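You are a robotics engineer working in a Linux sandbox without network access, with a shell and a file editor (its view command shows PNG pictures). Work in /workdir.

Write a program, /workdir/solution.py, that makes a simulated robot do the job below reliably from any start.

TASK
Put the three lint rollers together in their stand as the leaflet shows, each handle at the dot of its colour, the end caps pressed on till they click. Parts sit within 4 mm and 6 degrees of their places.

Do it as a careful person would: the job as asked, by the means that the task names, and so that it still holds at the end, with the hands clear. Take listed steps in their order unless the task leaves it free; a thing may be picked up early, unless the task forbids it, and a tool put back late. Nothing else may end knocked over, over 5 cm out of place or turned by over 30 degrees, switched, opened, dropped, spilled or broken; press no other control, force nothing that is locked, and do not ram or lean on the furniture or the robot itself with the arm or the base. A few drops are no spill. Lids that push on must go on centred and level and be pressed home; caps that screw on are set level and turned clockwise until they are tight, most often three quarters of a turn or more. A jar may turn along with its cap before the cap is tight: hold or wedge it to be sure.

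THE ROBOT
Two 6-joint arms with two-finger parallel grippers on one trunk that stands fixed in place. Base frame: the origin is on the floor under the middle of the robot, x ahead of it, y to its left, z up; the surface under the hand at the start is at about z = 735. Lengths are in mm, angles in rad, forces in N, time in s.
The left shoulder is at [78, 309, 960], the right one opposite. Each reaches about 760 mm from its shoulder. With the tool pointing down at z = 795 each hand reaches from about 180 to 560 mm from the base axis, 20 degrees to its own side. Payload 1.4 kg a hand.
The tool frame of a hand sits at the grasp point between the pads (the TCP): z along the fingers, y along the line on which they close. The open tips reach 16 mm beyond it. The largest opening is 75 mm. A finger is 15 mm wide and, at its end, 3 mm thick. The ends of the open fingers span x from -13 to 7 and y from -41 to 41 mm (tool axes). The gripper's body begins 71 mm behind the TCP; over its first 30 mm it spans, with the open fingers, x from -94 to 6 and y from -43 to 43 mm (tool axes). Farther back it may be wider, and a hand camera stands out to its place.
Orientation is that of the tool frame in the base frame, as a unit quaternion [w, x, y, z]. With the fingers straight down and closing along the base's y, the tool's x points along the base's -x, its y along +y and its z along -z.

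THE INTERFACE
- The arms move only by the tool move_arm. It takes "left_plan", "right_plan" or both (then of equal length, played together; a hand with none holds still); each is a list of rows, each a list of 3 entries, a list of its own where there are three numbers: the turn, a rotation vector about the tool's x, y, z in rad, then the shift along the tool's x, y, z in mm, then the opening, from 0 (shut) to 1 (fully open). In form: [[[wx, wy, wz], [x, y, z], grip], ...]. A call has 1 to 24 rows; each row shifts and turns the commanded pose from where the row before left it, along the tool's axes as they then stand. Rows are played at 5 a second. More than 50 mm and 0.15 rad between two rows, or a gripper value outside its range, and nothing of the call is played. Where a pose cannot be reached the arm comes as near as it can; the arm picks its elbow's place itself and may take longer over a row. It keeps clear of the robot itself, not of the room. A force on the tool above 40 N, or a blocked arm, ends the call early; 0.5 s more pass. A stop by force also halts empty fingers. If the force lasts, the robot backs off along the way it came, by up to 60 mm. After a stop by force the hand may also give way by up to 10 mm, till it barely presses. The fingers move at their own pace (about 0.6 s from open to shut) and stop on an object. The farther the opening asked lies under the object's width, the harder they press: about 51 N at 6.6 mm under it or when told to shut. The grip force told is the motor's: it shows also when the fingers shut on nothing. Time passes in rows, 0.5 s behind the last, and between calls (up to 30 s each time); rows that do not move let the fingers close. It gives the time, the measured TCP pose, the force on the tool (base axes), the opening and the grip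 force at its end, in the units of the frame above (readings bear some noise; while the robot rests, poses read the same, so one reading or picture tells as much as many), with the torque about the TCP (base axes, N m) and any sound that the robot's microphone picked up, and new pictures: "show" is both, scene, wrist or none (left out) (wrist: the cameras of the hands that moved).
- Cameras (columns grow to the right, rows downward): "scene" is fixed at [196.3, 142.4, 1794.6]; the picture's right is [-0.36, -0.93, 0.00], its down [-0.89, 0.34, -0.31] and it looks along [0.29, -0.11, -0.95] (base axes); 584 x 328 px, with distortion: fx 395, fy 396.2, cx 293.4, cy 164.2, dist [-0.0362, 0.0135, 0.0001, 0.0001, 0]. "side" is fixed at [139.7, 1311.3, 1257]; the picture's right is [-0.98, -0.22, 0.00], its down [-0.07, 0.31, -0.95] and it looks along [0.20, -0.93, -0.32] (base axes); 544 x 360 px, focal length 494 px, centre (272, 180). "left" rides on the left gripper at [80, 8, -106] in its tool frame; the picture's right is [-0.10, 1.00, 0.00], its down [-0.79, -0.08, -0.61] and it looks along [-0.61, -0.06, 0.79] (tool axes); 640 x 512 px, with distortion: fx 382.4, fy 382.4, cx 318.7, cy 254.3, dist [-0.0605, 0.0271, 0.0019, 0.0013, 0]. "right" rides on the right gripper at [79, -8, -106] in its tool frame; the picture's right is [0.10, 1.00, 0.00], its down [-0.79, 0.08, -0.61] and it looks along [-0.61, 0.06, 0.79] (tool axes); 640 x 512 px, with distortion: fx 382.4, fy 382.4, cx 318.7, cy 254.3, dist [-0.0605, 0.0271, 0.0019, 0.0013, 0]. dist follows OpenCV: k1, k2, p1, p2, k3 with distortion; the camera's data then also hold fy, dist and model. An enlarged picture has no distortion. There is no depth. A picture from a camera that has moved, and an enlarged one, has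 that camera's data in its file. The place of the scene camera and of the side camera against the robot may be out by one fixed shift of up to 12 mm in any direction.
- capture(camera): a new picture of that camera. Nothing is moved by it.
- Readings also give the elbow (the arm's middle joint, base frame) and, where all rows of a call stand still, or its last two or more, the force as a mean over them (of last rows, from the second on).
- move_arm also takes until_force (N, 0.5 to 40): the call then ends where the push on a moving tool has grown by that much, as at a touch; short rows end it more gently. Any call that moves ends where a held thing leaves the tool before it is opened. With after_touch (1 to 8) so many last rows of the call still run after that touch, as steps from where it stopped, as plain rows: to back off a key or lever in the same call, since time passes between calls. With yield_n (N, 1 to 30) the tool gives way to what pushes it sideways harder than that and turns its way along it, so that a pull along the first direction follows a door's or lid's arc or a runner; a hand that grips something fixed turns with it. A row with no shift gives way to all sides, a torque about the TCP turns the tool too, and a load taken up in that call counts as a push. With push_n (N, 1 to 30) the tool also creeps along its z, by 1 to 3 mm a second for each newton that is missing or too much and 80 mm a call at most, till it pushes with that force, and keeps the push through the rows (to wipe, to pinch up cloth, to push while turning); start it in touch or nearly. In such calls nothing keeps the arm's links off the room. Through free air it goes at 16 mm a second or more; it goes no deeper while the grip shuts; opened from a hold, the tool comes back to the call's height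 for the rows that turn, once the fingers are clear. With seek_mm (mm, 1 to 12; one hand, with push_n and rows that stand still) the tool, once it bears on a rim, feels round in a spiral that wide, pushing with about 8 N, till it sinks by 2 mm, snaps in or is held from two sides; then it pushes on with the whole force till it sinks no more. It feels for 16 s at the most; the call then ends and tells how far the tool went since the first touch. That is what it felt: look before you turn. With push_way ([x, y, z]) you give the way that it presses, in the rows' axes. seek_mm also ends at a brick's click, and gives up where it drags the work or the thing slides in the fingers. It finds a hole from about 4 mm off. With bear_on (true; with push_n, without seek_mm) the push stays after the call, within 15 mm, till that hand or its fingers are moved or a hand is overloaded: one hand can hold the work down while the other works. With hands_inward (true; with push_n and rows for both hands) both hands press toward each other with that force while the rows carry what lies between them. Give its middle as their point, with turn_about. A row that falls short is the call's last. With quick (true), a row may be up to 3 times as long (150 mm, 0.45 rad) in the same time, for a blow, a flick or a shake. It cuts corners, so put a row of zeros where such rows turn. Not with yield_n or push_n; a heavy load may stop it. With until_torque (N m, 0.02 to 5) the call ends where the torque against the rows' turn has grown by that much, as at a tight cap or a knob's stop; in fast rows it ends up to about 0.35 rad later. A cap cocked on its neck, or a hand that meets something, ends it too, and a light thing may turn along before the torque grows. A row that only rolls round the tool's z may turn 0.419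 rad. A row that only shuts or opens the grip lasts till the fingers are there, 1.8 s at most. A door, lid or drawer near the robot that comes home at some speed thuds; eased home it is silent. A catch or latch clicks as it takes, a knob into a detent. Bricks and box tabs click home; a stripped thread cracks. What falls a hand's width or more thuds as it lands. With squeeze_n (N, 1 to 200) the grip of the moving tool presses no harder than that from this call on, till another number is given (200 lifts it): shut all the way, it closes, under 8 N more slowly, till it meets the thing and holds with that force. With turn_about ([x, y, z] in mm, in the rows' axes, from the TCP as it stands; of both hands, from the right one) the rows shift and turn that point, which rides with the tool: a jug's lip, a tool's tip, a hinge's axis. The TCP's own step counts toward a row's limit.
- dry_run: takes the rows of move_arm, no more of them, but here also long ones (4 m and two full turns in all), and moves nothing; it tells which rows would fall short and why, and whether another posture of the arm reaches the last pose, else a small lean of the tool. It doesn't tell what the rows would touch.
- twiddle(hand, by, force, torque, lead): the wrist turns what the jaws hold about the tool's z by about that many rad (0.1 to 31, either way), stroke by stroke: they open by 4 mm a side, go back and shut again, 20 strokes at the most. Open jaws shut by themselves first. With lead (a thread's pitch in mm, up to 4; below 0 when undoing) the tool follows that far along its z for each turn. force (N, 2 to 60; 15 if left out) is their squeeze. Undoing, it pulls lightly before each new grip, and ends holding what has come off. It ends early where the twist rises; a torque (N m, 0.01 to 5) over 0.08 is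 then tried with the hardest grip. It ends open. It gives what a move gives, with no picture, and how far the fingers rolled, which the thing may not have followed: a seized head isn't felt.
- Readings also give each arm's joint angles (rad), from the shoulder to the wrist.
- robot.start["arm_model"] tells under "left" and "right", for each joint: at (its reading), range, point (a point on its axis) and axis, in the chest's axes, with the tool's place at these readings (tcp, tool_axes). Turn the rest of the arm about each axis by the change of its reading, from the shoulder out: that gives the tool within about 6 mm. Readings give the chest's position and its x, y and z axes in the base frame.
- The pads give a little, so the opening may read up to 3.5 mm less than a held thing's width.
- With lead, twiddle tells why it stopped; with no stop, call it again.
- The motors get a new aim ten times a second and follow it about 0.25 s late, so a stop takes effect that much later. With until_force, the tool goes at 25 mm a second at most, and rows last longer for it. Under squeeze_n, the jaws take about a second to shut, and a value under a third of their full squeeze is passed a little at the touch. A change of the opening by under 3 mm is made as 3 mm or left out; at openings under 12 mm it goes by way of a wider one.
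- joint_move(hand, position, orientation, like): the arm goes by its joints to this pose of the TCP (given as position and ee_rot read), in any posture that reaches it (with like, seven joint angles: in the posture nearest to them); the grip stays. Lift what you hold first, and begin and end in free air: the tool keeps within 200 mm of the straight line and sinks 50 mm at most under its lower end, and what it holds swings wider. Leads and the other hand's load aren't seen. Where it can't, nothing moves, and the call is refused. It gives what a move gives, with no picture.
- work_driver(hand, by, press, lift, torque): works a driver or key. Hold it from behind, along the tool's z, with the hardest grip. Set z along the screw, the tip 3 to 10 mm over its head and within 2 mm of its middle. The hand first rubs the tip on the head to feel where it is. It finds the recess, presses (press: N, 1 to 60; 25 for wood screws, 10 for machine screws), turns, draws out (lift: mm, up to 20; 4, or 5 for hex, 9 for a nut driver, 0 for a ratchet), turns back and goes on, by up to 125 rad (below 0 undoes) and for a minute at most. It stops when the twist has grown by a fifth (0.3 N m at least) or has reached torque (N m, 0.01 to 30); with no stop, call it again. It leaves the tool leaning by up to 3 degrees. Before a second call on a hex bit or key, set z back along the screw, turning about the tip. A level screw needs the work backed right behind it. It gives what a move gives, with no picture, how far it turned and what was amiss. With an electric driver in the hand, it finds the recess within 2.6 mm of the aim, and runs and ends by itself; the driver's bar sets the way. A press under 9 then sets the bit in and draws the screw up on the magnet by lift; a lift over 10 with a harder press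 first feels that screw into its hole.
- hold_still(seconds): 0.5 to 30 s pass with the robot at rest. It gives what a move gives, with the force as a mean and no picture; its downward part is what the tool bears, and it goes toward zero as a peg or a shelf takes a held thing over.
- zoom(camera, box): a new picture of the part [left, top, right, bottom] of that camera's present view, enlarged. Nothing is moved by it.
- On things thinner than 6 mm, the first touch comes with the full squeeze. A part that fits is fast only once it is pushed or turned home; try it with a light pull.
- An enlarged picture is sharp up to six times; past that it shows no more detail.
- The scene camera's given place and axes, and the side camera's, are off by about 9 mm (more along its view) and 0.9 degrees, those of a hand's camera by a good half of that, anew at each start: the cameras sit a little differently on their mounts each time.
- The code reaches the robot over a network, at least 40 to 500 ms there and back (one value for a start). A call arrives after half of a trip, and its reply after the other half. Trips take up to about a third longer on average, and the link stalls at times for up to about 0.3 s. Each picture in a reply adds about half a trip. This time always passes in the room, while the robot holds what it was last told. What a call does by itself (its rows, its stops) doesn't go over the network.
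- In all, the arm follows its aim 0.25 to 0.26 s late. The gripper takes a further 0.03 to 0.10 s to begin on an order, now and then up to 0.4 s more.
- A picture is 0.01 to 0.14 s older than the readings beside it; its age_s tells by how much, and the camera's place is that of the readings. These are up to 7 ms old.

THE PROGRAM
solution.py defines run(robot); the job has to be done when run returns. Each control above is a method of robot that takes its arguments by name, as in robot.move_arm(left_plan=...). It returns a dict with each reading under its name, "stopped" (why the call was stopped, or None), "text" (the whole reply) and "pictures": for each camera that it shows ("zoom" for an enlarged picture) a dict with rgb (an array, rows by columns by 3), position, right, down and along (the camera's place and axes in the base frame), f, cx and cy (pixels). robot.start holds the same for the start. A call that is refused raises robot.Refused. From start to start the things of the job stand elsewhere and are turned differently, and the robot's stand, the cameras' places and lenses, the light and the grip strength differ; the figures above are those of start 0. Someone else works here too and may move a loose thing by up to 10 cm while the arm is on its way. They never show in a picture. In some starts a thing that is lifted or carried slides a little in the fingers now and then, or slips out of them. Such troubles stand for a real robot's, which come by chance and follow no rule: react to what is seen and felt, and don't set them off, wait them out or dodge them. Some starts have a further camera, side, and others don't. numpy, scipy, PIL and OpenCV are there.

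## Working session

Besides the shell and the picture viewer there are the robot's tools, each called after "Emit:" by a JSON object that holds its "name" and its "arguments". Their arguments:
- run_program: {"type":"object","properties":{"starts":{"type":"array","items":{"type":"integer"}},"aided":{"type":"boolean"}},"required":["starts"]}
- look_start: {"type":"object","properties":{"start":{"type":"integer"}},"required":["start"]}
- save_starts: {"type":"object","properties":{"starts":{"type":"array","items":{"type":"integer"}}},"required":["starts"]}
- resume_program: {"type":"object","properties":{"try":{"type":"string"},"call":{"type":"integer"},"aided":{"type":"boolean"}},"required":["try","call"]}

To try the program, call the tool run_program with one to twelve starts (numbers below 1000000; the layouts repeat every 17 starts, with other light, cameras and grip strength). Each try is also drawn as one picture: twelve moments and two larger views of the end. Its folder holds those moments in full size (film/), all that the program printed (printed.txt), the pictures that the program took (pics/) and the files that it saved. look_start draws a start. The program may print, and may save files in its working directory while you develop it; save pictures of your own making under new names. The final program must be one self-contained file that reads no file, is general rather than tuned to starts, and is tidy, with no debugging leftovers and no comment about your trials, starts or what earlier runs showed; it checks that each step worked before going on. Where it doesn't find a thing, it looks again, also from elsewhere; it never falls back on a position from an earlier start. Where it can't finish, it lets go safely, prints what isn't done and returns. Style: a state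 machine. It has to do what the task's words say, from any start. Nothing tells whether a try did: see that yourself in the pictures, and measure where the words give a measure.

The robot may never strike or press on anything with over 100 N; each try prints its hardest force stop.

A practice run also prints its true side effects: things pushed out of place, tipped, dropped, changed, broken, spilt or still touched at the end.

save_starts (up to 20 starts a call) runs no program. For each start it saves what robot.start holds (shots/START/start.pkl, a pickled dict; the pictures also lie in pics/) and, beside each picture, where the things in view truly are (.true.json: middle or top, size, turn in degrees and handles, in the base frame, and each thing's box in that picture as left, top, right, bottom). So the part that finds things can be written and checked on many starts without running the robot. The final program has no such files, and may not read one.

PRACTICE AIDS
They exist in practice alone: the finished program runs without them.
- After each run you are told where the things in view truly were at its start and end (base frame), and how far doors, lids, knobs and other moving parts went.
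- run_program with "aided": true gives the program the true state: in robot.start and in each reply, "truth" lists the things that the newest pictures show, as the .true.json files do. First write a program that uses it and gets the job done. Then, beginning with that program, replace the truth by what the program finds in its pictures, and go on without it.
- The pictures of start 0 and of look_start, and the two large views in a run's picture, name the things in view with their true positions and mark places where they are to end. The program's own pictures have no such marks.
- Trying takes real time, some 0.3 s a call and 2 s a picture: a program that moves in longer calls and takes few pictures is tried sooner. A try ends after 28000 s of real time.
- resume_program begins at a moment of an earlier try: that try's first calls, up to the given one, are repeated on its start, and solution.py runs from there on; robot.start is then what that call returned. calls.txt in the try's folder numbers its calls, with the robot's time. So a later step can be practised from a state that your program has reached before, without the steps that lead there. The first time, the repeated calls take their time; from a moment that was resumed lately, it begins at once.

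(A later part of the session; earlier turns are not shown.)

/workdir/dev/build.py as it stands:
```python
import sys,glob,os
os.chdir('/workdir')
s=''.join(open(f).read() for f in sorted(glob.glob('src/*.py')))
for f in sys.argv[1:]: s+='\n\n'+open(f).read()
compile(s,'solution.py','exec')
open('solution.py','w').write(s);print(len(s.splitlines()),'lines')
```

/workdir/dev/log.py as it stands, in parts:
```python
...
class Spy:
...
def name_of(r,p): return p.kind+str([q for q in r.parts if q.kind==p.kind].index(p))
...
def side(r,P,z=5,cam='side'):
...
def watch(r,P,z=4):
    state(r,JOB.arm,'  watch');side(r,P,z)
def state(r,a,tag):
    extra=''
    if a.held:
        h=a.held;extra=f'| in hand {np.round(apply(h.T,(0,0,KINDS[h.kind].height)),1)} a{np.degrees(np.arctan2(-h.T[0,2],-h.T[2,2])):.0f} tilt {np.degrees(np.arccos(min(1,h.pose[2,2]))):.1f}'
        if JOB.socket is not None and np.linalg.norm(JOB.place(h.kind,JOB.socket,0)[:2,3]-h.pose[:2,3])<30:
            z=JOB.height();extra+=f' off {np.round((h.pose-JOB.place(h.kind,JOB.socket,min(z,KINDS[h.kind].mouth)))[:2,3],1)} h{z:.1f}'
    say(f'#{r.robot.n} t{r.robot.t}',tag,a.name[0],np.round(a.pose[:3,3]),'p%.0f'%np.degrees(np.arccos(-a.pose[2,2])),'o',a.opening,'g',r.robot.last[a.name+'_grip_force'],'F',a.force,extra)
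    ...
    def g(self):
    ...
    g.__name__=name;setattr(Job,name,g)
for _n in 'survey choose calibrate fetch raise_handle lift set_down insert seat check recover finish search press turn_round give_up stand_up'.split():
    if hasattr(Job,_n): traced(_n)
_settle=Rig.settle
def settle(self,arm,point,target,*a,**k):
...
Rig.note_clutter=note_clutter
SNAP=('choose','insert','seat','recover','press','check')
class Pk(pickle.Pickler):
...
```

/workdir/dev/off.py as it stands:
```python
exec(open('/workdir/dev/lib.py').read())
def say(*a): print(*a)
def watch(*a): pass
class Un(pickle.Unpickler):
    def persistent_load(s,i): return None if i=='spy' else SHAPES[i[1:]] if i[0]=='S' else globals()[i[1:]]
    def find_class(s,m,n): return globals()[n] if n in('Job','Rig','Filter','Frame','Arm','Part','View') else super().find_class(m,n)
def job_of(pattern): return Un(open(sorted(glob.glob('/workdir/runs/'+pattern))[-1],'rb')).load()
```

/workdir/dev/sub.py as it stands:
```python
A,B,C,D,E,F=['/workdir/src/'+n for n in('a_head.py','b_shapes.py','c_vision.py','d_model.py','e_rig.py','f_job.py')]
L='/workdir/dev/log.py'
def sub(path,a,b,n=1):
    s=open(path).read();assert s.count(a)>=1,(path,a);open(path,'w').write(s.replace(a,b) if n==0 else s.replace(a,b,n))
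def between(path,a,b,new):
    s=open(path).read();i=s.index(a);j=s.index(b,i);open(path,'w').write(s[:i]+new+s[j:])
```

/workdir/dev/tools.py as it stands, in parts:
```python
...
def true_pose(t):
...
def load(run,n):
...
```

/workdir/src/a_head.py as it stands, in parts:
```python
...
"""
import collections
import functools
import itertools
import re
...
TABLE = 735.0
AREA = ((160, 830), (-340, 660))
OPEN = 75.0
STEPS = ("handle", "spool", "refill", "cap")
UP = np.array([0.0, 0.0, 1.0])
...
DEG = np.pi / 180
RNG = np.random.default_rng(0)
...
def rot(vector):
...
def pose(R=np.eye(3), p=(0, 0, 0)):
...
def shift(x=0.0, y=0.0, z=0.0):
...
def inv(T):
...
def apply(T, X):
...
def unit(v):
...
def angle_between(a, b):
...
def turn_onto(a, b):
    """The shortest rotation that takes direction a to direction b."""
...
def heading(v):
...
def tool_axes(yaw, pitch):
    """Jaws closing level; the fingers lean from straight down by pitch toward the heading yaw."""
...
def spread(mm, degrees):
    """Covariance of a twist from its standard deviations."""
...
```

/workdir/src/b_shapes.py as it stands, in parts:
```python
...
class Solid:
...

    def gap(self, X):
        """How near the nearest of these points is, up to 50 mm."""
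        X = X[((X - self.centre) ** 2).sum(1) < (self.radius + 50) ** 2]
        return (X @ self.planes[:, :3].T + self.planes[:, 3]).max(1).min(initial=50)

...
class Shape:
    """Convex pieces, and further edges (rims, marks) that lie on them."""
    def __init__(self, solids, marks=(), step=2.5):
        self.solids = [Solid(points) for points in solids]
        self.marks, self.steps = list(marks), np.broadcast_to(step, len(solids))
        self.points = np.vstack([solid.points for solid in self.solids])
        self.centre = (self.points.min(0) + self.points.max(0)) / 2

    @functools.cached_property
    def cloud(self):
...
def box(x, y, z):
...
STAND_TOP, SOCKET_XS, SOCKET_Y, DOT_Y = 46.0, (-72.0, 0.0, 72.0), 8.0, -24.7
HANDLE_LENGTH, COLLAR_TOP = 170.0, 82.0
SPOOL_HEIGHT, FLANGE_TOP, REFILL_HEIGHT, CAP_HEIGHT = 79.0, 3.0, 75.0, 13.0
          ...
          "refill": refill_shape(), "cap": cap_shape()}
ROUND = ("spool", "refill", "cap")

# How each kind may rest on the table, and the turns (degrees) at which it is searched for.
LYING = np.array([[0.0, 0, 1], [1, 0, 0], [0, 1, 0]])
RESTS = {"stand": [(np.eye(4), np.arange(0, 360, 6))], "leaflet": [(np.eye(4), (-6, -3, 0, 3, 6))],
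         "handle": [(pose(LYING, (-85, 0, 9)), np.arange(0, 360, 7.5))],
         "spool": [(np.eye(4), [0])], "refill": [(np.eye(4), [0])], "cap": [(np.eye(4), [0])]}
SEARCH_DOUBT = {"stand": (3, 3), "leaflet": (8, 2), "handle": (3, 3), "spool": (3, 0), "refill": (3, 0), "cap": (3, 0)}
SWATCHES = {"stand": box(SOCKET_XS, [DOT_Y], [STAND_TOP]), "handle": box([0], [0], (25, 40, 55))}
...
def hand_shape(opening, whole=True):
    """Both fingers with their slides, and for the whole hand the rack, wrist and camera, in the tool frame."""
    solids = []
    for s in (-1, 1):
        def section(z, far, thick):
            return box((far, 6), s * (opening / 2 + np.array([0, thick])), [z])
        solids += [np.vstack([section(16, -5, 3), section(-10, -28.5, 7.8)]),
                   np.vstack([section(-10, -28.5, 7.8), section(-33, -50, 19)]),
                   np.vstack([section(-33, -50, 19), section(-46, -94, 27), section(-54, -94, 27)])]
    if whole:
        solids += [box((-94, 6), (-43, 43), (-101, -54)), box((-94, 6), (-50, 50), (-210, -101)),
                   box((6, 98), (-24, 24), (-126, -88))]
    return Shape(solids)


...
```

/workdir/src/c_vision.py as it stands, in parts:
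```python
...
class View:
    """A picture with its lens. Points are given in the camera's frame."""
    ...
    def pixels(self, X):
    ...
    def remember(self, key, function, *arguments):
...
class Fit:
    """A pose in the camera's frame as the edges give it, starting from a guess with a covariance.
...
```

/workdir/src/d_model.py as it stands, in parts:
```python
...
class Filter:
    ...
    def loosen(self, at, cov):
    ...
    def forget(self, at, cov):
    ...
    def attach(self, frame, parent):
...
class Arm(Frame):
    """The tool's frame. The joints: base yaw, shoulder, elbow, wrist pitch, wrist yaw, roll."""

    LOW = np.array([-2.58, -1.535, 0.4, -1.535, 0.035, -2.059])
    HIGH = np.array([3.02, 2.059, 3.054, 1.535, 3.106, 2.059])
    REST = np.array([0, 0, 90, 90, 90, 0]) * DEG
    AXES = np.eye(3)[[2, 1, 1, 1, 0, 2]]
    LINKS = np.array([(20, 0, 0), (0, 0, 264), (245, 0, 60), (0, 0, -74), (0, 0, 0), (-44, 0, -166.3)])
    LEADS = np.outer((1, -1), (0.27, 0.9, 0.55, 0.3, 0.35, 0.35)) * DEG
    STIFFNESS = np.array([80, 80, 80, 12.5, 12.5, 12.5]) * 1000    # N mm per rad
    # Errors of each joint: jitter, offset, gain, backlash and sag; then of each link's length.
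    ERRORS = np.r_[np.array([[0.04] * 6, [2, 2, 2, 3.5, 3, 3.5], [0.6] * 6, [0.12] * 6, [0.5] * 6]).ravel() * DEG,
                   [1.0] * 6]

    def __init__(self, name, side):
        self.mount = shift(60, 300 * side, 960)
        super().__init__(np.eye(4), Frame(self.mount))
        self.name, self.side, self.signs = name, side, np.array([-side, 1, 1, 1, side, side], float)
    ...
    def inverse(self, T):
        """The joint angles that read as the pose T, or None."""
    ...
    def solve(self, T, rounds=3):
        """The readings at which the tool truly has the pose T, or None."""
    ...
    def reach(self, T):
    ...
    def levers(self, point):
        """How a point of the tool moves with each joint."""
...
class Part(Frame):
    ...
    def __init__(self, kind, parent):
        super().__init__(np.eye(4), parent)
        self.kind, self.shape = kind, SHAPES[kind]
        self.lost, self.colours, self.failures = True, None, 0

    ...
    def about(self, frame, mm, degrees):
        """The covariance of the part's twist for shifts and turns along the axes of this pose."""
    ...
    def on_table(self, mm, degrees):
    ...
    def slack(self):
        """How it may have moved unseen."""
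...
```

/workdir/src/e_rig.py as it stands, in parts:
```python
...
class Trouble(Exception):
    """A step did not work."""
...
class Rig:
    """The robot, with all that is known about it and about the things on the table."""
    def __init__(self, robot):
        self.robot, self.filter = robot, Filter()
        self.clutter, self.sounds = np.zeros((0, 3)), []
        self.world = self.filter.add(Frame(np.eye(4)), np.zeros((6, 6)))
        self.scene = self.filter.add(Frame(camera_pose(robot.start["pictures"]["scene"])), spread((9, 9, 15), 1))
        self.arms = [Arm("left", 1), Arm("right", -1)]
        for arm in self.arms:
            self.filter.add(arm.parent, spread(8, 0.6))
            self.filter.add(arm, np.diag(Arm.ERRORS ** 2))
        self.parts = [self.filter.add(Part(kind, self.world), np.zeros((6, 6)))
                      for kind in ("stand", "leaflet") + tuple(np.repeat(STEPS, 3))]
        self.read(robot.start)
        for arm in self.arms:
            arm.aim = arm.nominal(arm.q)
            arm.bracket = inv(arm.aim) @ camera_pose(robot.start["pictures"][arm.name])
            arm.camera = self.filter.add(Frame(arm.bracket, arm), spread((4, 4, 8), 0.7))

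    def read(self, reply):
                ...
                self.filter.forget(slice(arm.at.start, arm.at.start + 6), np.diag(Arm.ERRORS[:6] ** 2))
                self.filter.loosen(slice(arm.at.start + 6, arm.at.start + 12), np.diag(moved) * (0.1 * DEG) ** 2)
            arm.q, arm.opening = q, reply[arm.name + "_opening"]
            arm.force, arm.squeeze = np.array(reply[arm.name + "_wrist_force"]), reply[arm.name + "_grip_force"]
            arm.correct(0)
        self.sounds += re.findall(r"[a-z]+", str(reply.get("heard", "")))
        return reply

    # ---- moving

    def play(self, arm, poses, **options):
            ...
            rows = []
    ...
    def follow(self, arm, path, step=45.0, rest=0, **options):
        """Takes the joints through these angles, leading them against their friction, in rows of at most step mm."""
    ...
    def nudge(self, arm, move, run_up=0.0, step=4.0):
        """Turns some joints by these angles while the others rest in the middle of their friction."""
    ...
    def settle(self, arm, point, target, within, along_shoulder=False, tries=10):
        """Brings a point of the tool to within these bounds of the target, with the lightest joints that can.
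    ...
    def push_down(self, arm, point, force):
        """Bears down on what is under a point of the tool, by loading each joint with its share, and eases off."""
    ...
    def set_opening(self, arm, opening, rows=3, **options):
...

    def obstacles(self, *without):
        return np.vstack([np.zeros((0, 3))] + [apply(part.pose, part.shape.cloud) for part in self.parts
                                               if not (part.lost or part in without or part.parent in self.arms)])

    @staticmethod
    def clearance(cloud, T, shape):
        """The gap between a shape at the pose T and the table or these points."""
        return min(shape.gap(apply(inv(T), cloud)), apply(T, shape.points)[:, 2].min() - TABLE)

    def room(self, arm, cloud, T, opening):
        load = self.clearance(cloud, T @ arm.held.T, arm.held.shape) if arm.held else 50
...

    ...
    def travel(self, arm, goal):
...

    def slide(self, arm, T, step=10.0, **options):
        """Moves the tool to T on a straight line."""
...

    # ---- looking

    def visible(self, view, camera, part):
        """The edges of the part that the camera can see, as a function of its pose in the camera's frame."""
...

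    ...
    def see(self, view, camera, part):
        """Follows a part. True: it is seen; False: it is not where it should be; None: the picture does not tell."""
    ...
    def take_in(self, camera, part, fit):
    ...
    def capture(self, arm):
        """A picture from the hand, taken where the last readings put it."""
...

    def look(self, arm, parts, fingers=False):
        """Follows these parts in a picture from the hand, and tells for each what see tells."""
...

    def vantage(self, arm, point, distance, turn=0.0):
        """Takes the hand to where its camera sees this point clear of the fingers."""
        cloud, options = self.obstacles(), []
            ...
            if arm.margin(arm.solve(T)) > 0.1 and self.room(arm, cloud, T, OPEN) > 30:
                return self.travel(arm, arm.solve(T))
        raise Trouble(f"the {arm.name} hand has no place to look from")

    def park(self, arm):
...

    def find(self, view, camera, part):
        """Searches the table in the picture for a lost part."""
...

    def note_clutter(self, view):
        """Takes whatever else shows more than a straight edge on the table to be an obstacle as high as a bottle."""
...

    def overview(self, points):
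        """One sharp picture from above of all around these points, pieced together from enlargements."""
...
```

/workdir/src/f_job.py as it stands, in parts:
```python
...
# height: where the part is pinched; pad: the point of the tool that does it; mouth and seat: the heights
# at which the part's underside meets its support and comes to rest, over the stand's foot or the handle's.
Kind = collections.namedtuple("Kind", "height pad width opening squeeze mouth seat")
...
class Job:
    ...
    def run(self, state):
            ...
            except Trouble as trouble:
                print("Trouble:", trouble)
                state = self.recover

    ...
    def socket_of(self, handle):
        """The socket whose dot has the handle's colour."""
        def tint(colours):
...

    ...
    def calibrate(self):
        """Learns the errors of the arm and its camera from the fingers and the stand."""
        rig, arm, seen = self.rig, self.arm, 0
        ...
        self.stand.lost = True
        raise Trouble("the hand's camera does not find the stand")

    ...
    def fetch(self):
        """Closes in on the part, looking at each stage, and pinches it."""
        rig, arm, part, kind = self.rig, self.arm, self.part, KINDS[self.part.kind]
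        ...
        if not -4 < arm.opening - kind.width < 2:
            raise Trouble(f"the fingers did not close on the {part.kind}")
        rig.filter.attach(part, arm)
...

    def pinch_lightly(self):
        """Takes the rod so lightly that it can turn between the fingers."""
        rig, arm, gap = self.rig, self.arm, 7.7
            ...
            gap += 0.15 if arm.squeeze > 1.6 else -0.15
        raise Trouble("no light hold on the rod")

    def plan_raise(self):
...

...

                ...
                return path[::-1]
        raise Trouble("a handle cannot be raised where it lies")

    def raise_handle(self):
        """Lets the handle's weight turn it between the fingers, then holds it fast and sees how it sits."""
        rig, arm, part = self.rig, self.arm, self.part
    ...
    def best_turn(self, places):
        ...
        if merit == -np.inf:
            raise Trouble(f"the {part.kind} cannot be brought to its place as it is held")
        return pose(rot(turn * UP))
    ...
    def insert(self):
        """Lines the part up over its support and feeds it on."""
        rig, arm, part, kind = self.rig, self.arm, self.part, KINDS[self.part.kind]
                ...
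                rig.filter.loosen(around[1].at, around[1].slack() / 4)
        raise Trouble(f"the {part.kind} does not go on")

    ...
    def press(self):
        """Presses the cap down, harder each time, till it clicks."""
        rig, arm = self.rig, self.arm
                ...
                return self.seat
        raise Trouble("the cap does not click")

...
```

```bash
cd /workdir; mkdir -p tmp/bak1 && cp src/*.py tmp/bak1/; rm src/f_job.py; cat > src/f_plan.py <<'EOF'


# ---------------------------------------------------------------- planning

# height: where on its axis the part is pinched; width: how thick it is there; mouth and seat: the heights at
# which its underside meets its support and comes to rest, over the stand's foot or the handle's.
Kind = collections.namedtuple("Kind", "height width opening squeeze mouth seat")
KINDS = {"handle": Kind(142, 8, 30, 200, STAND_TOP, 8),
         "spool": Kind(56, 23, 50, 25, HANDLE_LENGTH, COLLAR_TOP),
         "refill": Kind(50, 38, 62, 12, COLLAR_TOP + SPOOL_HEIGHT, COLLAR_TOP + FLANGE_TOP),
         "cap": Kind(8.5, 36, 56, 30, HANDLE_LENGTH, COLLAR_TOP + SPOOL_HEIGHT)}
# Points of the tool: where the pads take a thing, where they take a low one, and where a loosely held rod turns.
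PAD, TIP, PIVOT = (-3, 0, 2), (0, 0, 11), (-6, 0, 11)

# grasp: the tool's pose that takes the part; rest: where it is put on the table, if not straight on the stand.
Plan = collections.namedtuple("Plan", "merit arm grasp rest")
NO_PLAN = Plan(-np.inf, None, None, None)


def best(options):
    """The option whose first entry, its merit, is the highest."""
    return max(options, key=lambda option: option[0], default=NO_PLAN)


def turned(part, T, angle):
    """The pose T turned about the vertical through the part's middle."""
    middle = apply(T, part.shape.centre)
    return shift(*middle) @ pose(rot(angle * UP)) @ shift(*-middle) @ T


class Planner:
    """Finds how to bring one part from where it is to its place."""

    def __init__(self, rig, part, place):
        self.rig, self.part, self.kind, self.place = rig, part, KINDS[part.kind], place
        self.cloud = rig.obstacles(part)

    def merit(self, arm, poses, opening):
        """How well these tool poses suit the arm, by the room its joints and its hand have."""
        if arm.margin(arm.inverse(poses[0])) < -0.1:
            return -np.inf
        margin = min(arm.margin(arm.solve(T, 1)) for T in poses)
        hand = hand_shape(opening)
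        heights = apply(poses[0], hand.points)[:, 2] - TABLE
        if margin < 0.06 or heights[hand.points[:, 2] < 0].min() < 6:
            return -np.inf
        gap, unknown = (min(hand.gap(cloud, T) for T in poses) for cloud in (self.cloud, self.rig.clutter))
        if gap < 4:
            return -np.inf
        aside = angle_between(poses[0][:3, 1], np.cross(UP, (poses[0] - arm.mount)[:3, 3])) / DEG
        return min(margin, 0.2) * 50 + min(margin, 0.45) * 20 + min(gap, 20) + 0.7 * np.clip(unknown, -20, 15) - 0.08 * aside

    def tool_at(self, T, yaw, pitch):
        """The tool's pose that pinches the part when that has the pose T."""
        point = apply(T, (0, 0, self.kind.height))
        low = self.part.kind in ("handle", "cap") or point[2] < TABLE + 25
        return pose(tool_axes(yaw, pitch * DEG), point) @ inv(shift(*(TIP if low else PAD)))

    def grasps(self, arm, T):
        """For each way of holding the part, the merit and the tool's pose that take it best from the pose T."""
        if abs(T[2, 2]) > 0.9:
            groups = [heading((T - arm.mount)[:3, 3]) + np.array([0, -15, 15, -30, 30, -50, 50, -70, 70, -95, 95]) * DEG]
        else:
            groups = [[heading(T[:3, 2])], [heading(-T[:3, 2])]]
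        found = []
        for yaws, pitch in itertools.product(groups, (-35, -20, -10, 0, 8, 15, 25, 35, 45, 55)):
            tools = [self.tool_at(T, yaw, pitch) for yaw in yaws]
            found.append(best((self.merit(arm, [tool, shift(z=35) @ tool, tool @ shift(z=-65)], self.kind.opening), tool)
                              for tool in tools))
        return [option for option in found if option[0] > -np.inf]

    def put(self, arm, hold, T, lift, turns):
        """The merit and the best of these turns of the pose T, for a tool that has the pose hold on the part."""
        options = []
        for turn in turns:
            tool = turned(self.part, T, turn * DEG) @ hold
            options.append((self.merit(arm, [tool, shift(z=lift) @ tool, tool @ shift(z=-60)], self.kind.width + 16), turn))
        return best(options)

    def put_on(self, arm, hold):
        """The merit and the turn for the part's place on the stand."""
        turns = range(0, 360, 180 if self.part.kind == "handle" else 15)
        merit, turn = self.put(arm, hold, self.place(self.kind.seat), self.kind.mouth + 28 - self.kind.seat, turns)
        pitch = np.arctan2(-hold[2, 0], -hold[2, 2]) / DEG
        return merit - 0.15 * abs(pitch - 25) if -25 < pitch < 62 else -np.inf, turn

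    def raising(self, arm, tool, T):
        """Joint angles that raise a lying handle's rod with its butt on the table, till it hangs as its socket needs it."""
        butt, pivot, rod = apply(T, (0, 0, 5)) - 4 * UP, apply(tool, PIVOT), T[:3, 2]
        across, pitch = np.cross(rod, UP), np.arcsin(tool[:3, 2] @ rod) / DEG
        top = self.place(STAND_TOP + 35)
        leans = [lean for lean, side in itertools.product(range(25, 60, 5), (1, -1))
                 if arm.margin(arm.solve(self.tool_at(top, heading(side * top[:3, 1]), lean), 1)) > 0.2]
        if not leans or tool[:3, 0] @ rod > 0:
            return None

        def waypoint(angle, tilt, drag):
            raised = shift(*(butt - (5 * angle * DEG + drag) * rod)) @ pose(rot(across * angle * DEG)) @ shift(*-butt)
            at = pose(rot(across * tilt * DEG) @ tool[:3, :3], apply(raised, pivot)) @ inv(shift(*PIVOT))
            q = arm.solve(at, 2)
            clear = min(self.part.shape.gap(self.cloud, raised @ T), hand_shape(8).gap(self.cloud, at)) > 6
            return q if clear and arm.margin(q) > 0.04 else None

        for last, drag in sorted(itertools.product(range(-10, 35, 5), range(0, 150, 30)), key=lambda way: 8 * way[0] + way[1]):
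            path = []
            for k in np.linspace(1, 0.1, 7):
                path.insert(0, waypoint(k * min(last + 90 - leans[0], 80), k * k * (last - pitch), k * drag))
                if path[0] is None:
                    break
            else:
                return path
        return None

    def direct(self, T):
        """The best plan that takes the part from the pose T straight to the stand."""
        plans = []
        for arm in self.rig.arms:
            grasps = self.grasps(arm, T)
            if self.part.kind == "handle":
                grasps = sorted(((merit - 25 * tool[:3, 2] @ T[:3, 2], tool) for merit, tool in grasps), key=lambda g: -g[0])
                plans += itertools.islice((Plan(merit, arm, tool, None) for merit, tool in grasps
                                           if self.raising(arm, tool, T)), 1)
            elif T[2, 2] > 0.9:
                pairs = [(merit, self.put_on(arm, inv(T) @ tool)[0], tool) for merit, tool in grasps]
                plans += [Plan(0.7 * min(a, b) + 0.3 * max(a, b), arm, tool, None) for a, b, tool in pairs]
        return best(plans)

    def free_spots(self, count):
        """Clear places on the table, between those where things have been found."""
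        cloud = np.vstack([self.cloud, self.rig.clutter])
        ends = np.array([T[:2, 3] for _, T in self.rig.sightings])[RNG.integers(len(self.rig.sightings), size=(400, 2))]
        spots = ends[:, 0] + RNG.random((400, 1)) * (ends[:, 1] - ends[:, 0])
        room = np.array([np.linalg.norm(cloud[:, :2] - spot, axis=1).min() for spot in spots])
        far = np.max([np.linalg.norm(spots - arm.mount[:2, 3], axis=1) for arm in self.rig.arms], 0)
        chosen = []
        for k in np.argsort(0.15 * far - np.minimum(room, 75)):
            if len(chosen) < count and room[k] > 32 and all(np.linalg.norm(spots[k] - other) > 40 for other in chosen):
                chosen.append(spots[k])
        return chosen

    def resting(self, R, spot):
        """The pose of the part on the table with these axes and its middle over this spot."""
        return pose(R, [*(spot - (R @ self.part.shape.centre)[:2]), TABLE - (self.part.shape.points @ R[2]).min()])

    def rests(self):
        """Poses on the table from which the part is easy to take."""
        part = self.part
        if part.kind != "handle":
            return [self.resting(turn_onto(part.pose[:3, 2], UP) @ part.pose[:3, :3], spot) for spot in self.free_spots(6)]
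        cloud = np.vstack([self.cloud, self.rig.clutter])
        homes = [T @ pose(rot(np.pi * UP * (T[2, 1] * part.pose[2, 1] < 0))) for kind, T in self.rig.sightings if kind == "handle"]
        return [T for T in homes[:3] if part.shape.gap(cloud, T) > 12]

    def carry(self, grasps, T, turns):
        """The best plan that moves the part to the pose T on the table, turned by one of these angles."""
        plans = []
        for arm, merit, tool in grasps:
            other, turn = self.put(arm, inv(self.part.pose) @ tool, T, 35, turns)
            plans.append(Plan(min(merit, other), arm, tool, turned(self.part, T, turn * DEG)))
        return best(plans)

    def plan(self):
        """Straight to the stand where that goes well, else by way of a better place or posture on the table."""
        part = self.part
        direct = self.direct(part.pose)
        if direct.merit > 14:
            return direct
        grasps = [(arm, merit, tool) for arm in self.rig.arms for merit, tool in self.grasps(arm, part.pose)]
        grasps = sorted(grasps, key=lambda grasp: -grasp[1])
        enough = max(direct.merit, 0) + 5
        for T in self.rests() * bool(grasps):
            plan = self.carry(grasps, T, [0] if part.kind == "handle" else range(0, 360, 20))
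            if plan.merit > (enough if direct.arm else -20) and self.direct(plan.rest).merit > enough:
                return plan
        if direct.merit > -np.inf or part.upright or not grasps:
            return direct
        return self.turn_round(grasps)

    def turn_round(self, grasps):
        """The plan that turns a lying part as far as it can toward the heading at which it is easiest to take."""
        part, cloud = self.part, np.vstack([self.cloud, self.rig.clutter])
        for aside in (0, 30, -30, 60, -60, 90, -90):
            for spot in self.free_spots(8):
                way = (spot - self.rig.arms[0].mount[:2, 3]) * (1 if part.kind == "handle" else -1)
                turn = heading(way) + aside * DEG - heading(part.pose[:3, 2])
                T = self.resting(rot(turn * UP) @ part.pose[:3, :3], spot)
                if np.cos(turn) < 0.8 and part.shape.gap(cloud, T) > 15:
                    plan = self.carry(grasps, T, [0])
                    if plan.merit > 0:
                        return plan
        return NO_PLAN
EOF
cat > src/g_job.py <<'EOF'


# ---------------------------------------------------------------- the job

class Job:
    """The state machine. Each state is a method that returns the next one; a Trouble leads to recover."""

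    PATIENCE = 6    # failures after which a part is given up

    def __init__(self, robot):
        self.rig = Rig(robot)
        self.stand, self.leaflet = self.rig.parts[:2]
        self.rollers = [[], [], []]
        self.arm, self.part, self.socket, self.plan = self.rig.arms[0], None, None, NO_PLAN
        self.turn = self.way_up = None
        self.clicked = False
        self.troubles = 0

    def run(self, state):
        while state:
            try:
                state = state()
            except (Trouble, self.rig.robot.Refused) as trouble:
                print("Trouble:", trouble)
                self.troubles += 1
                state = self.recover if self.troubles < 30 else self.give_up

    # ---- what is known

    @property
    def kind(self):
        return KINDS[self.part.kind]

    def planner(self):
        return Planner(self.rig, self.part, self.place)

    def loose(self, kind):
        return [part for part in self.rig.parts if part.kind == kind and not any(part in roller for roller in self.rollers)]

    def socket_of(self, handle):
        """The socket whose dot has the handle's colour."""
        handles = [part for part in self.rig.parts if part.kind == "handle" and part.tints is not None]
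        tints = np.array([part.tints.mean(0) for part in handles])
        orders = itertools.permutations(range(3), len(handles))
        return min(orders, key=lambda order: np.abs(tints - self.stand.tints[list(order)]).sum())[handles.index(handle)]

    def place(self, height):
        """The upright pose of the present part at this height over its support's foot."""
        T = self.stand.pose @ shift(SOCKET_XS[self.socket], SOCKET_Y, height)
        if self.part.kind != "handle":
            T[:3, 3] = apply(self.rollers[self.socket][0].pose, (0, 0, height))
        return T

    def height(self):
        """How high the part's underside is over its support's foot."""
        return (self.part.pose - self.place(0))[2, 3]

    def holding(self):
        return self.arm.held is not None and -4 < self.arm.opening - self.kind.width < 3

    def look(self, others=()):
        """Follows these things and the held part in a picture from the hand."""
        rig, arm, part = self.rig, self.arm, self.part
        if not self.holding():
            raise Trouble(f"the {part.kind} has slipped out of the fingers")
        view = rig.capture(arm)
        seen = {other: rig.see(view, arm.camera, other) for other in others}
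        if rig.see(view, arm.camera, part) is False:
            self.find_in_hand(view, range(-40, 41, 10))
        return seen

    def find_in_hand(self, view, angles):
        """Finds a part that has turned or slid between the fingers."""
        rig, arm, part = self.rig, self.arm, self.part
        before, pivot, fits = part.T, shift(*apply(part.T, (0, 0, self.kind.height))), []
        for angle in angles:
            part.T = pivot @ pose(rot([0, angle * DEG, 0])) @ inv(pivot) @ before
            doubt = part.about(arm.pose @ pivot, (4, 0.7, 4), (2, 5, 2)) + spread((0, 0, 5), (0, 0, 10))
            fits.append(Fit(view, rig.visible(view, arm.camera, part), inv(arm.camera.pose) @ part.pose, doubt))
        fit = max(fits, key=lambda fit: fit.good * (fit.count * fit.share - 0.3 * fit.surprise))
        part.T = arm.camera.T @ fit.T if fit.good else before
        if not fit.good:
            raise Trouble(f"the {part.kind} is not seen in the fingers")
        rig.filter.forget(part.at, fit.cov)
        rig.take_in(arm.camera, part, fit)

    def let_go(self):
        """Opens the fingers and draws them back."""
        rig, arm, part = self.rig, self.arm, self.part
        rig.set_opening(arm, self.kind.width + 16)
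        rig.filter.attach(part, rig.world)
        arm.held = None
        rig.back_off(arm, -60 * arm.pose[:3, 2])

    # ---- states: finding and choosing

    def survey(self):
        """Takes stock from above, with the arms out of the way."""
        rig = self.rig
        for arm in rig.arms:
            rig.park(arm)
        view = rig.overview(box(np.arange(*AREA[0], 20), np.arange(*AREA[1], 20), (TABLE, TABLE + 80)))
        for part in rig.parts:
            if not part.lost and part.parent is rig.world and part is not self.leaflet:
                part.lost = rig.see(view, rig.scene, part) is False
        for part in rig.parts:
            if part.lost:
                rig.find(rig.whole_scene() if part is self.leaflet else view, rig.scene, part)
        rig.note_clutter(view)
        return self.choose

    def search(self):
        """Looks for what is not seen from above with the cameras of the hands."""
        rig, part = self.rig, self.stand if self.stand.lost else self.part
        spots = box((330, 480, 630), (-200, 0, 200, 400, 550), [TABLE])
        for spot in sorted(spots, key=lambda spot: np.linalg.norm(spot - part.middle)):
            arm = rig.arms[int(spot[1] < 0)]
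            if arm.held:
                continue
            self.arm = arm
            if not (arm.calibrated or self.stand.lost):
                return self.calibrate
            rig.park(rig.other(arm))
            if rig.vantage(arm, spot, 380, 20 * part.failures - 20):
                rig.find(rig.capture(arm), arm.camera, part)
                if not part.lost:
                    return self.choose
        part.failures += 2
        return self.survey if self.stand.failures < self.PATIENCE else self.give_up

    def choose(self):
        """Picks the next part in the leaflet's order, and plans how to move it."""
        rig = self.rig
        if self.stand.lost:
            return self.search
        for arm in rig.arms:
            if arm.held:
                self.arm = arm
                return self.put_back if self.part.failures % 2 == 0 or self.plan.rest is not None else self.insert
        for step, kind in enumerate(STEPS):
            parts = [part for part in self.loose(kind) if part.failures < self.PATIENCE]
            sockets = [socket for socket, roller in enumerate(self.rollers) if len(roller) == step]
            if parts and sockets:
                break
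        else:
            return self.inspect
        if self.part not in parts or self.plan.rest is None or self.part.lost:
            self.part = min(parts, key=lambda part: (part.lost, part.failures, np.linalg.norm(part.middle - self.stand.middle)))
        if self.part.lost:
            return self.search
        self.socket = self.socket_of(self.part) if kind == "handle" else sockets[0]
        self.plan = self.planner().plan()
        if self.plan.merit == -np.inf:
            raise Trouble(f"there is no way to take a {kind}")
        self.arm = self.plan.arm
        rig.park(rig.other(self.arm))
        return self.fetch if self.arm.calibrated else self.calibrate

    def calibrate(self):
        """Learns the errors of the arm and its camera from the fingers and the stand."""
        rig, arm, seen = self.rig, self.arm, 0
        rig.park(rig.other(arm))
        arm.grip = 1.0
        for distance, turn in ((420, 0), (340, 15), (340, -15), (480, 10), (380, -25)):
            if rig.vantage(arm, self.stand.middle, distance, turn) and rig.look(arm, [self.stand], fingers=True)[self.stand]:
                rig.look(arm, rig.parts[2:])
                seen += 1
            if seen == 2:
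                arm.calibrated = True
                return self.choose
        self.stand.lost = True
        raise Trouble("the hand's camera does not find the stand")

    # ---- states: taking

    def fetch(self):
        """Closes in on the part, looking at each stage, and pinches it."""
        rig, arm, part, kind = self.rig, self.arm, self.part, self.kind
        hold = inv(part.pose) @ self.plan.grasp
        pad = apply(inv(hold), (0, 0, kind.height))
        low = pad[2] > PAD[2] + 1

        def confirm(others=(), **options):
            if rig.look(arm, [part, *others], **options)[part] is False:
                rig.miss(part)
                raise Trouble(f"a {part.kind} is not where it was")

        arm.grip = kind.opening / OPEN
        if part.kind == "handle" and rig.vantage(arm, part.middle, 280):
            confirm(other for other in self.loose("handle") if other is not part)
        rig.travel(arm, arm.reach(part.pose @ hold @ shift(z=-65)))
        confirm(fingers=True)
        rig.slide(arm, part.pose @ hold @ shift(z=-25), step=15)
        confirm()
        rig.slide(arm, shift(z=3 * low) @ part.pose @ hold, step=5)
        for _ in range(3):
            target = apply(part.pose @ hold, pad)
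            rig.settle(arm, pad, target, (2.5, 2.5, 1.2 if low else 4))
            confirm()
            if np.linalg.norm(apply(part.pose @ hold, pad) - target) < 1.5:
                break
        pivoting = part.kind == "handle" and self.plan.rest is None
        if pivoting:
            self.pinch_lightly()
        else:
            rig.set_opening(arm, 0, rows=6, squeeze_n=kind.squeeze)
        if not -4 < arm.opening - kind.width < 3:
            raise Trouble(f"the fingers did not close on the {part.kind}")
        rig.filter.attach(part, arm)
        arm.held, self.way_up, self.clicked = part, None, False
        part.T = shift(y=-apply(part.T, (0, 0, kind.height))[1]) @ part.T
        rig.filter.loosen(part.at, part.about(arm.pose, 0.5, (1.5, 1, 2)))
        return self.raise_handle if pivoting else self.lift

    def pinch_lightly(self):
        """Takes the rod so lightly that it can turn between the fingers."""
        rig, arm = self.rig, self.arm
        for _ in range(12):
            rig.set_opening(arm, 14, squeeze_n=200)
            rig.set_opening(arm, arm.light_gap, rows=5)
            say('   pinch', arm.light_gap, arm.opening, arm.squeeze)
            if 0.7 <= arm.squeeze <= 1.6:
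                return
            arm.light_gap += 0.15 if arm.squeeze > 1.6 else -0.15
        arm.light_gap = Arm.light_gap
        raise Trouble("no light hold on the rod")

    def raise_handle(self):
        """Lets the handle's weight turn it between the fingers, then holds it fast and sees how it sits."""
        rig, arm, part = self.rig, self.arm, self.part
        self.way_up = [arm.q]
        path = self.planner().raising(arm, arm.pose, part.pose) or self.planner().raising(arm, self.plan.grasp, part.pose)
        if not path:
            raise Trouble("a handle cannot be raised where it lies")
        self.way_up += path
        rig.follow(arm, path, step=12)
        rig.set_opening(arm, 0, rows=5, squeeze_n=200)
        if not self.holding():
            raise Trouble("the handle has slipped out of the fingers")
        self.find_in_hand(rig.capture(arm), range(-100, 1, 10))
        if self.planner().put_on(arm, inv(part.T))[0] == -np.inf:
            part.failures += 1
            return self.put_back
        return self.insert

    def lift(self):
        self.rig.slide(self.arm, shift(z=35) @ self.arm.pose, step=15)
        self.look()
        return self.insert if self.plan.rest is None else self.set_down

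    # ---- states: putting

    def set_down(self):
        """Puts the part on the table, where it can be taken anew."""
        rig, arm, part, rest = self.rig, self.arm, self.part, self.plan.rest
        rig.travel(arm, arm.reach(shift(z=30) @ rest @ inv(part.T)))
        self.look()
        rig.slide(arm, shift(z=-3) @ rest @ inv(part.T), step=5)
        self.let_go()
        part.T = shift(*(part.pose - rest)[:2, 3]) @ rest
        rig.filter.forget(part.at, part.on_table(2, 2))
        part.failures += 0.5
        if rig.look(arm, [part])[part] is False:
            part.lost = True
            raise Trouble(f"the {part.kind} is not where it was put")
        return self.choose

    def put_back(self):
        """Gets rid of a part that cannot be fitted as it is held."""
        rig, arm, part = self.rig, self.arm, self.part
        if self.way_up:
            rig.travel(arm, self.way_up[-1])
            rig.set_opening(arm, 12, rows=1)
            rig.set_opening(arm, arm.light_gap, rows=4)
            rig.follow(arm, self.way_up[::-1], step=12)
            self.let_go()
            part.lost = True
            return self.survey
        planner, grasps = self.planner(), [(arm, np.inf, arm.pose)]
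        turns = [0] if part.kind == "handle" else range(0, 360, 20)
        self.plan = best(planner.carry(grasps, T, turns) for T in planner.rests())
        if self.plan.merit == -np.inf:
            raise Trouble(f"there is no place to put the {part.kind} down")
        return self.set_down

    def insert(self):
        """Lines the part up over its support and feeds it on."""
        rig, arm, part, kind = self.rig, self.arm, self.part, self.kind
        roller = self.rollers[self.socket]
        merit, self.turn = self.planner().put_on(arm, inv(part.T))
        if merit == -np.inf:
            raise Trouble(f"the {part.kind} cannot be brought to its place as it is held")

        def tool(height):
            return turned(part, self.place(height), self.turn * DEG) @ inv(part.T)

        def look():
            seen = self.look([self.stand] + roller)
            return True in seen.values()

        if part.kind == "handle":
            back = unit(tool(0)[:3, 0] * (1, 1, 0)) * max(0, 3.2 * np.arccos(-tool(0)[2, 2]) / DEG - 45)
            rig.travel(arm, arm.reach(shift(*back) @ tool(kind.mouth + 55)))
            if self.look([self.stand])[self.stand] is False:
                self.stand.lost = True
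                raise Trouble("the stand is not where it was")
        rig.travel(arm, arm.reach(tool(kind.mouth + 28)))
        if not look() and roller:
            self.stand.lost = True
            raise Trouble("the roller is not where it was")
        for _ in range(8):
            rig.slide(arm, tool(kind.mouth + 16))
            look()
            foot, drift = part.T[:3, 3], arm.levers(part.T[:3, 3])[:, 1]
            rig.slide(arm, shift(*(9 * drift / drift[2])) @ tool(kind.mouth - 1), step=4)
            look()
            if not rig.settle(arm, foot, self.place(kind.mouth - 1)[:3, 3], (0.6, 0.6, 1), along_shoulder=True):
                rig.travel(arm, arm.reach(tool(kind.mouth + 20)))
                continue
            watch(rig, part.pose[:3, 3], 6)
            rig.nudge(arm, np.eye(6)[1] * (kind.mouth - 11 - self.height()) / drift[2])
            watch(rig, part.pose[:3, 3], 6)
            if self.height() < kind.mouth - 5:
                return self.press if part.kind == "cap" else self.seat
            if roller:
                rig.filter.loosen(roller[0].at, roller[0].slack() / 4)
        raise Trouble(f"the {part.kind} does not go on")

    def press(self):
        """Presses the cap down, harder each time, till it clicks."""
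        rig, arm = self.rig, self.arm
        for force in (10, 15, 19, 23, 26, 29, 32, 34):
            rig.sounds.clear()
            rig.push_down(arm, self.part.T[:3, 3], force)
            say('   push', force, rig.sounds)
            watch(rig, self.part.pose[:3, 3], 6)
            if rig.sounds[-1:] == ["snap"]:
                self.clicked = True
                return self.seat
            if not self.holding() or abs(self.height() - self.kind.seat - 2) > 7:
                break
        raise Trouble("the cap does not click")

    def seat(self):
        """Lowers the part home and lets go."""
        rig, arm, part = self.rig, self.arm, self.part
        if part.kind != "cap":
            home = self.place(self.kind.seat - 5)
            home[:2, 3] = apply(self.stand.pose, (SOCKET_XS[self.socket], SOCKET_Y, 0))[:2]
            rig.slide(arm, turned(part, home, self.turn * DEG) @ inv(part.T), step=6)
        watch(rig, part.pose[:3, 3] + 40 * UP, 6)
        self.let_go()
        return self.check

    # ---- states: checking

    def sits(self, part):
        """Whether the hand's camera sees the part at its height on the stand."""
        rig, arm = self.rig, self.arm
        for distance, turn in ((300, 0), (260, 20), (260, -20)):
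            if rig.vantage(arm, self.stand.middle + 70 * UP, distance, turn):
                others = [other for other in [self.stand] + sum(self.rollers, []) if other is not part]
                if rig.look(arm, others + [part])[part]:
                    say('   sits', part.T[2, 3] - KINDS[part.kind].seat)
                    return abs(part.T[2, 3] - KINDS[part.kind].seat) < 4
        return False

    def check(self):
        """Makes sure that the part has come to rest in its place."""
        rig, part, roller = self.rig, self.part, self.rollers[self.socket]
        part.parent, part.lost = roller[0] if roller else self.stand, False
        part.T = shift(z=self.kind.seat) if roller else shift(SOCKET_XS[self.socket], SOCKET_Y, self.kind.seat)
        rig.filter.forget(part.at, part.slack())
        if roller:
            rig.filter.loosen(roller[0].at, roller[0].slack() / 2)
        sits = self.sits(part)
        if sits and (part.kind != "cap" or (self.clicked and rig.sounds[-1:] != ["pop"])):
            roller.append(part)
            return self.choose
        rig.filter.attach(part, rig.world)
        part.lost, part.failures = not sits, part.failures + 1
        return self.choose if sits else self.survey

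    def inspect(self):
        """Looks once more at the top part of each roller, and takes up the work again where one is amiss."""
        rig = self.rig
        for roller in self.rollers:
            if roller and not self.sits(roller[-1]):
                part = roller.pop()
                rig.filter.attach(part, rig.world)
                part.lost, part.failures = True, part.failures + 1
                return self.survey
        return self.finish

    def recover(self):
        """Gets the hand clear after a step that failed."""
        rig, arm, part = self.rig, self.arm, self.part
        if part is None:
            return self.survey
        part.failures += 1
        over = arm.held and self.socket is not None and np.linalg.norm((part.pose - self.place(0))[:2, 3]) < 25
        if self.holding():
            rig.back_off(arm, UP * (max(0, self.kind.mouth + 25 - self.height()) if over else 25))
            return self.survey
        if arm.held:
            rig.filter.attach(part, rig.world)
            arm.held, part.lost = None, True
        elif arm.opening < self.kind.opening - 2 and arm.pose[2, 3] < TABLE + 200:
            rig.set_opening(arm, self.kind.opening)
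        rig.back_off(arm, -50 * arm.pose[:3, 2])
        return self.check if over else self.survey

    def give_up(self):
        """Puts down what is held, as well as it can."""
        with contextlib.suppress(Trouble, self.rig.robot.Refused):
            if self.holding() and self.put_back() == self.set_down:
                self.set_down()
        return self.finish

    def finish(self):
        """Takes the hands clear and tells what is left to do."""
        for arm in self.rig.arms:
            with contextlib.suppress(Trouble, self.rig.robot.Refused):
                self.rig.park(arm)
        missing = [f"{kind} of roller {k + 1}" for k, roller in enumerate(self.rollers) for kind in STEPS[len(roller):]]
        print("Not done: " + ", ".join(missing) if missing else "All three rollers are together in their stand.")


def run(robot):
    job = Job(robot)
    job.run(job.survey)
EOF
sed -i "s/'f_job.py')\]/'f_plan.py')];G='\/workdir\/src\/g_job.py'/" dev/sub.py; python3 - <<'EOF'
exec(open('/workdir/dev/sub.py').read())
sub(A,"import collections\n","import collections\nimport contextlib\n")
sub(B,'''    def gap(self, X):
        return min(solid.gap(X) for solid in self.solids)
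''','''    def gap(self, X, T):
        """How near the nearest of these points is to the shape at the pose T, up to 50 mm."""
        X = X[((X - apply(T, self.centre)) ** 2).sum(1) < (self.radius + 50) ** 2]
        X = apply(inv(T), X)
        return min(solid.gap(X) for solid in self.solids)
''')
sub(B,"""        self.centre = (self.points.min(0) + self.points.max(0)) / 2
""","""        self.centre = (self.points.min(0) + self.points.max(0)) / 2
        self.radius = np.linalg.norm(self.points - self.centre, axis=1).max()
""")
sub(B,"box((-94, 6), (-50, 50), (-210, -101))","box((-94, 6), (-50, 50), (-260, -101))")
sub(B,'''ROUND = ("spool", "refill", "cap")
''','''ROUND = ("spool", "refill", "cap")
TRUNK = Shape([box((20, 160), (-435, 435), (795, 888))], step=10)    # the front of the slab that carries the arms
''')
sub(D,"self.lost, self.colours, self.failures = True, None, 0","self.lost, self.tints, self.failures = True, None, 0")
sub(D,"""    STIFFNESS =""","""    light_gap = 7.7    # the opening to ask for so that the fingers barely hold a rod
    STIFFNESS =""")
sub(E,"""        self.clutter, self.sounds = np.zeros((0, 3)), []""","""        self.clutter, self.sounds, self.sightings, self.misses = np.zeros((0, 3)), [], [], []""")
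between(E,"    def obstacles(self","    def room(self",'''    def obstacles(self, *without):
        parts = [part for part in self.parts if not (part.lost or part in without or part.parent in self.arms)]
        return np.vstack([TRUNK.cloud] + [apply(part.pose, part.shape.cloud) for part in parts])

    @staticmethod
    def clearance(cloud, T, shape):
        """The gap between a shape at the pose T and the table or these points."""
        return min(shape.gap(cloud, T), apply(T, shape.points)[:, 2].min() - TABLE)

''')
sub(E,'''    # ---- looking
''','''    def back_off(self, arm, move):
        """Shifts the tool by as much of this move as the arm can reach."""
        for share, inward in itertools.product((1, 0.7, 0.4), (0, 15)):
            T = shift(*(share * move + inward * unit((arm.mount - arm.pose)[:3, 3]))) @ arm.pose
            if arm.margin(arm.solve(T)) > 0.03:
                return self.slide(arm, T, step=15)
        return None

    # ---- looking
''')
sub(E,'''    # ---- moving
''','''    def other(self, arm):
        return self.arms[arm is self.arms[0]]

    # ---- moving
''')
sub(E,'''                return self.travel(arm, arm.solve(T))
        raise Trouble(f"the {arm.name} hand has no place to look from")''','''                self.travel(arm, arm.solve(T))
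                return True
        return False''')
sub(E,'''"""Takes the hand to where its camera sees this point clear of the fingers."""''','''"""Takes the hand to where its camera sees this point clear of the fingers, if it can."""''')
sub(E,'''    def look(self, arm,''','''    def whole_scene(self):
        return View(self.robot.capture(camera="scene")["pictures"]["scene"])

    def look(self, arm,''')
between(E,"    def find(self","    def note_clutter",'''    def miss(self, part):
        """Notes that a close look did not find the part, so that a thing which only resembles it is passed over."""
        part.lost = True
        self.misses.append(part.middle)

    def find(self, view, camera, part):
        """Searches the table in the picture for a lost part."""
        before, options = part.pose, []
        for rest, turns in RESTS[part.kind]:
            for T in view.remember((part.kind, rest.tobytes()), sweep, camera.pose, part.shape, rest, turns):
                part.T, part.parent = T, self.world
                if any(np.linalg.norm(other.middle - part.middle) < 25 for other in self.parts if not other.lost):
                    continue
                ray = pose(turn_onto(UP, camera.pose[:3, 3] - part.middle), part.middle)
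                depth = np.sqrt(self.filter.doubt(self.world, camera)[2, 2]) + 1
                cov = part.on_table(*SEARCH_DOUBT[part.kind]) + part.about(ray, (0, 0, depth), (1, 1, 0))
                fit = Fit(view, self.visible(view, camera, part), inv(camera.pose) @ T, cov)
                misses = sum(np.linalg.norm(place - part.middle) < 12 for place in self.misses)
                options.append((fit.good * fit.share - 0.06 * misses, fit, T))
        merit, fit, part.T = max(options + [(0.68, None, before)], key=lambda option: option[0])
        if fit:
            self.filter.forget(part.at, part.on_table(25, 8))
            self.take_in(camera, part, fit)
            part.lost = False
            if part.kind != "leaflet":
                self.sightings.append((part.kind, part.pose if part.kind == "handle" else pose(p=part.middle)))
            if part.kind == "handle" or part.tints is None:
                colours = view.colours(view.pixels(apply(fit.T, SWATCHES.get(part.kind, np.zeros((1, 3))))))
                part.tints = colours / colours.sum(-1, keepdims=True)

''')
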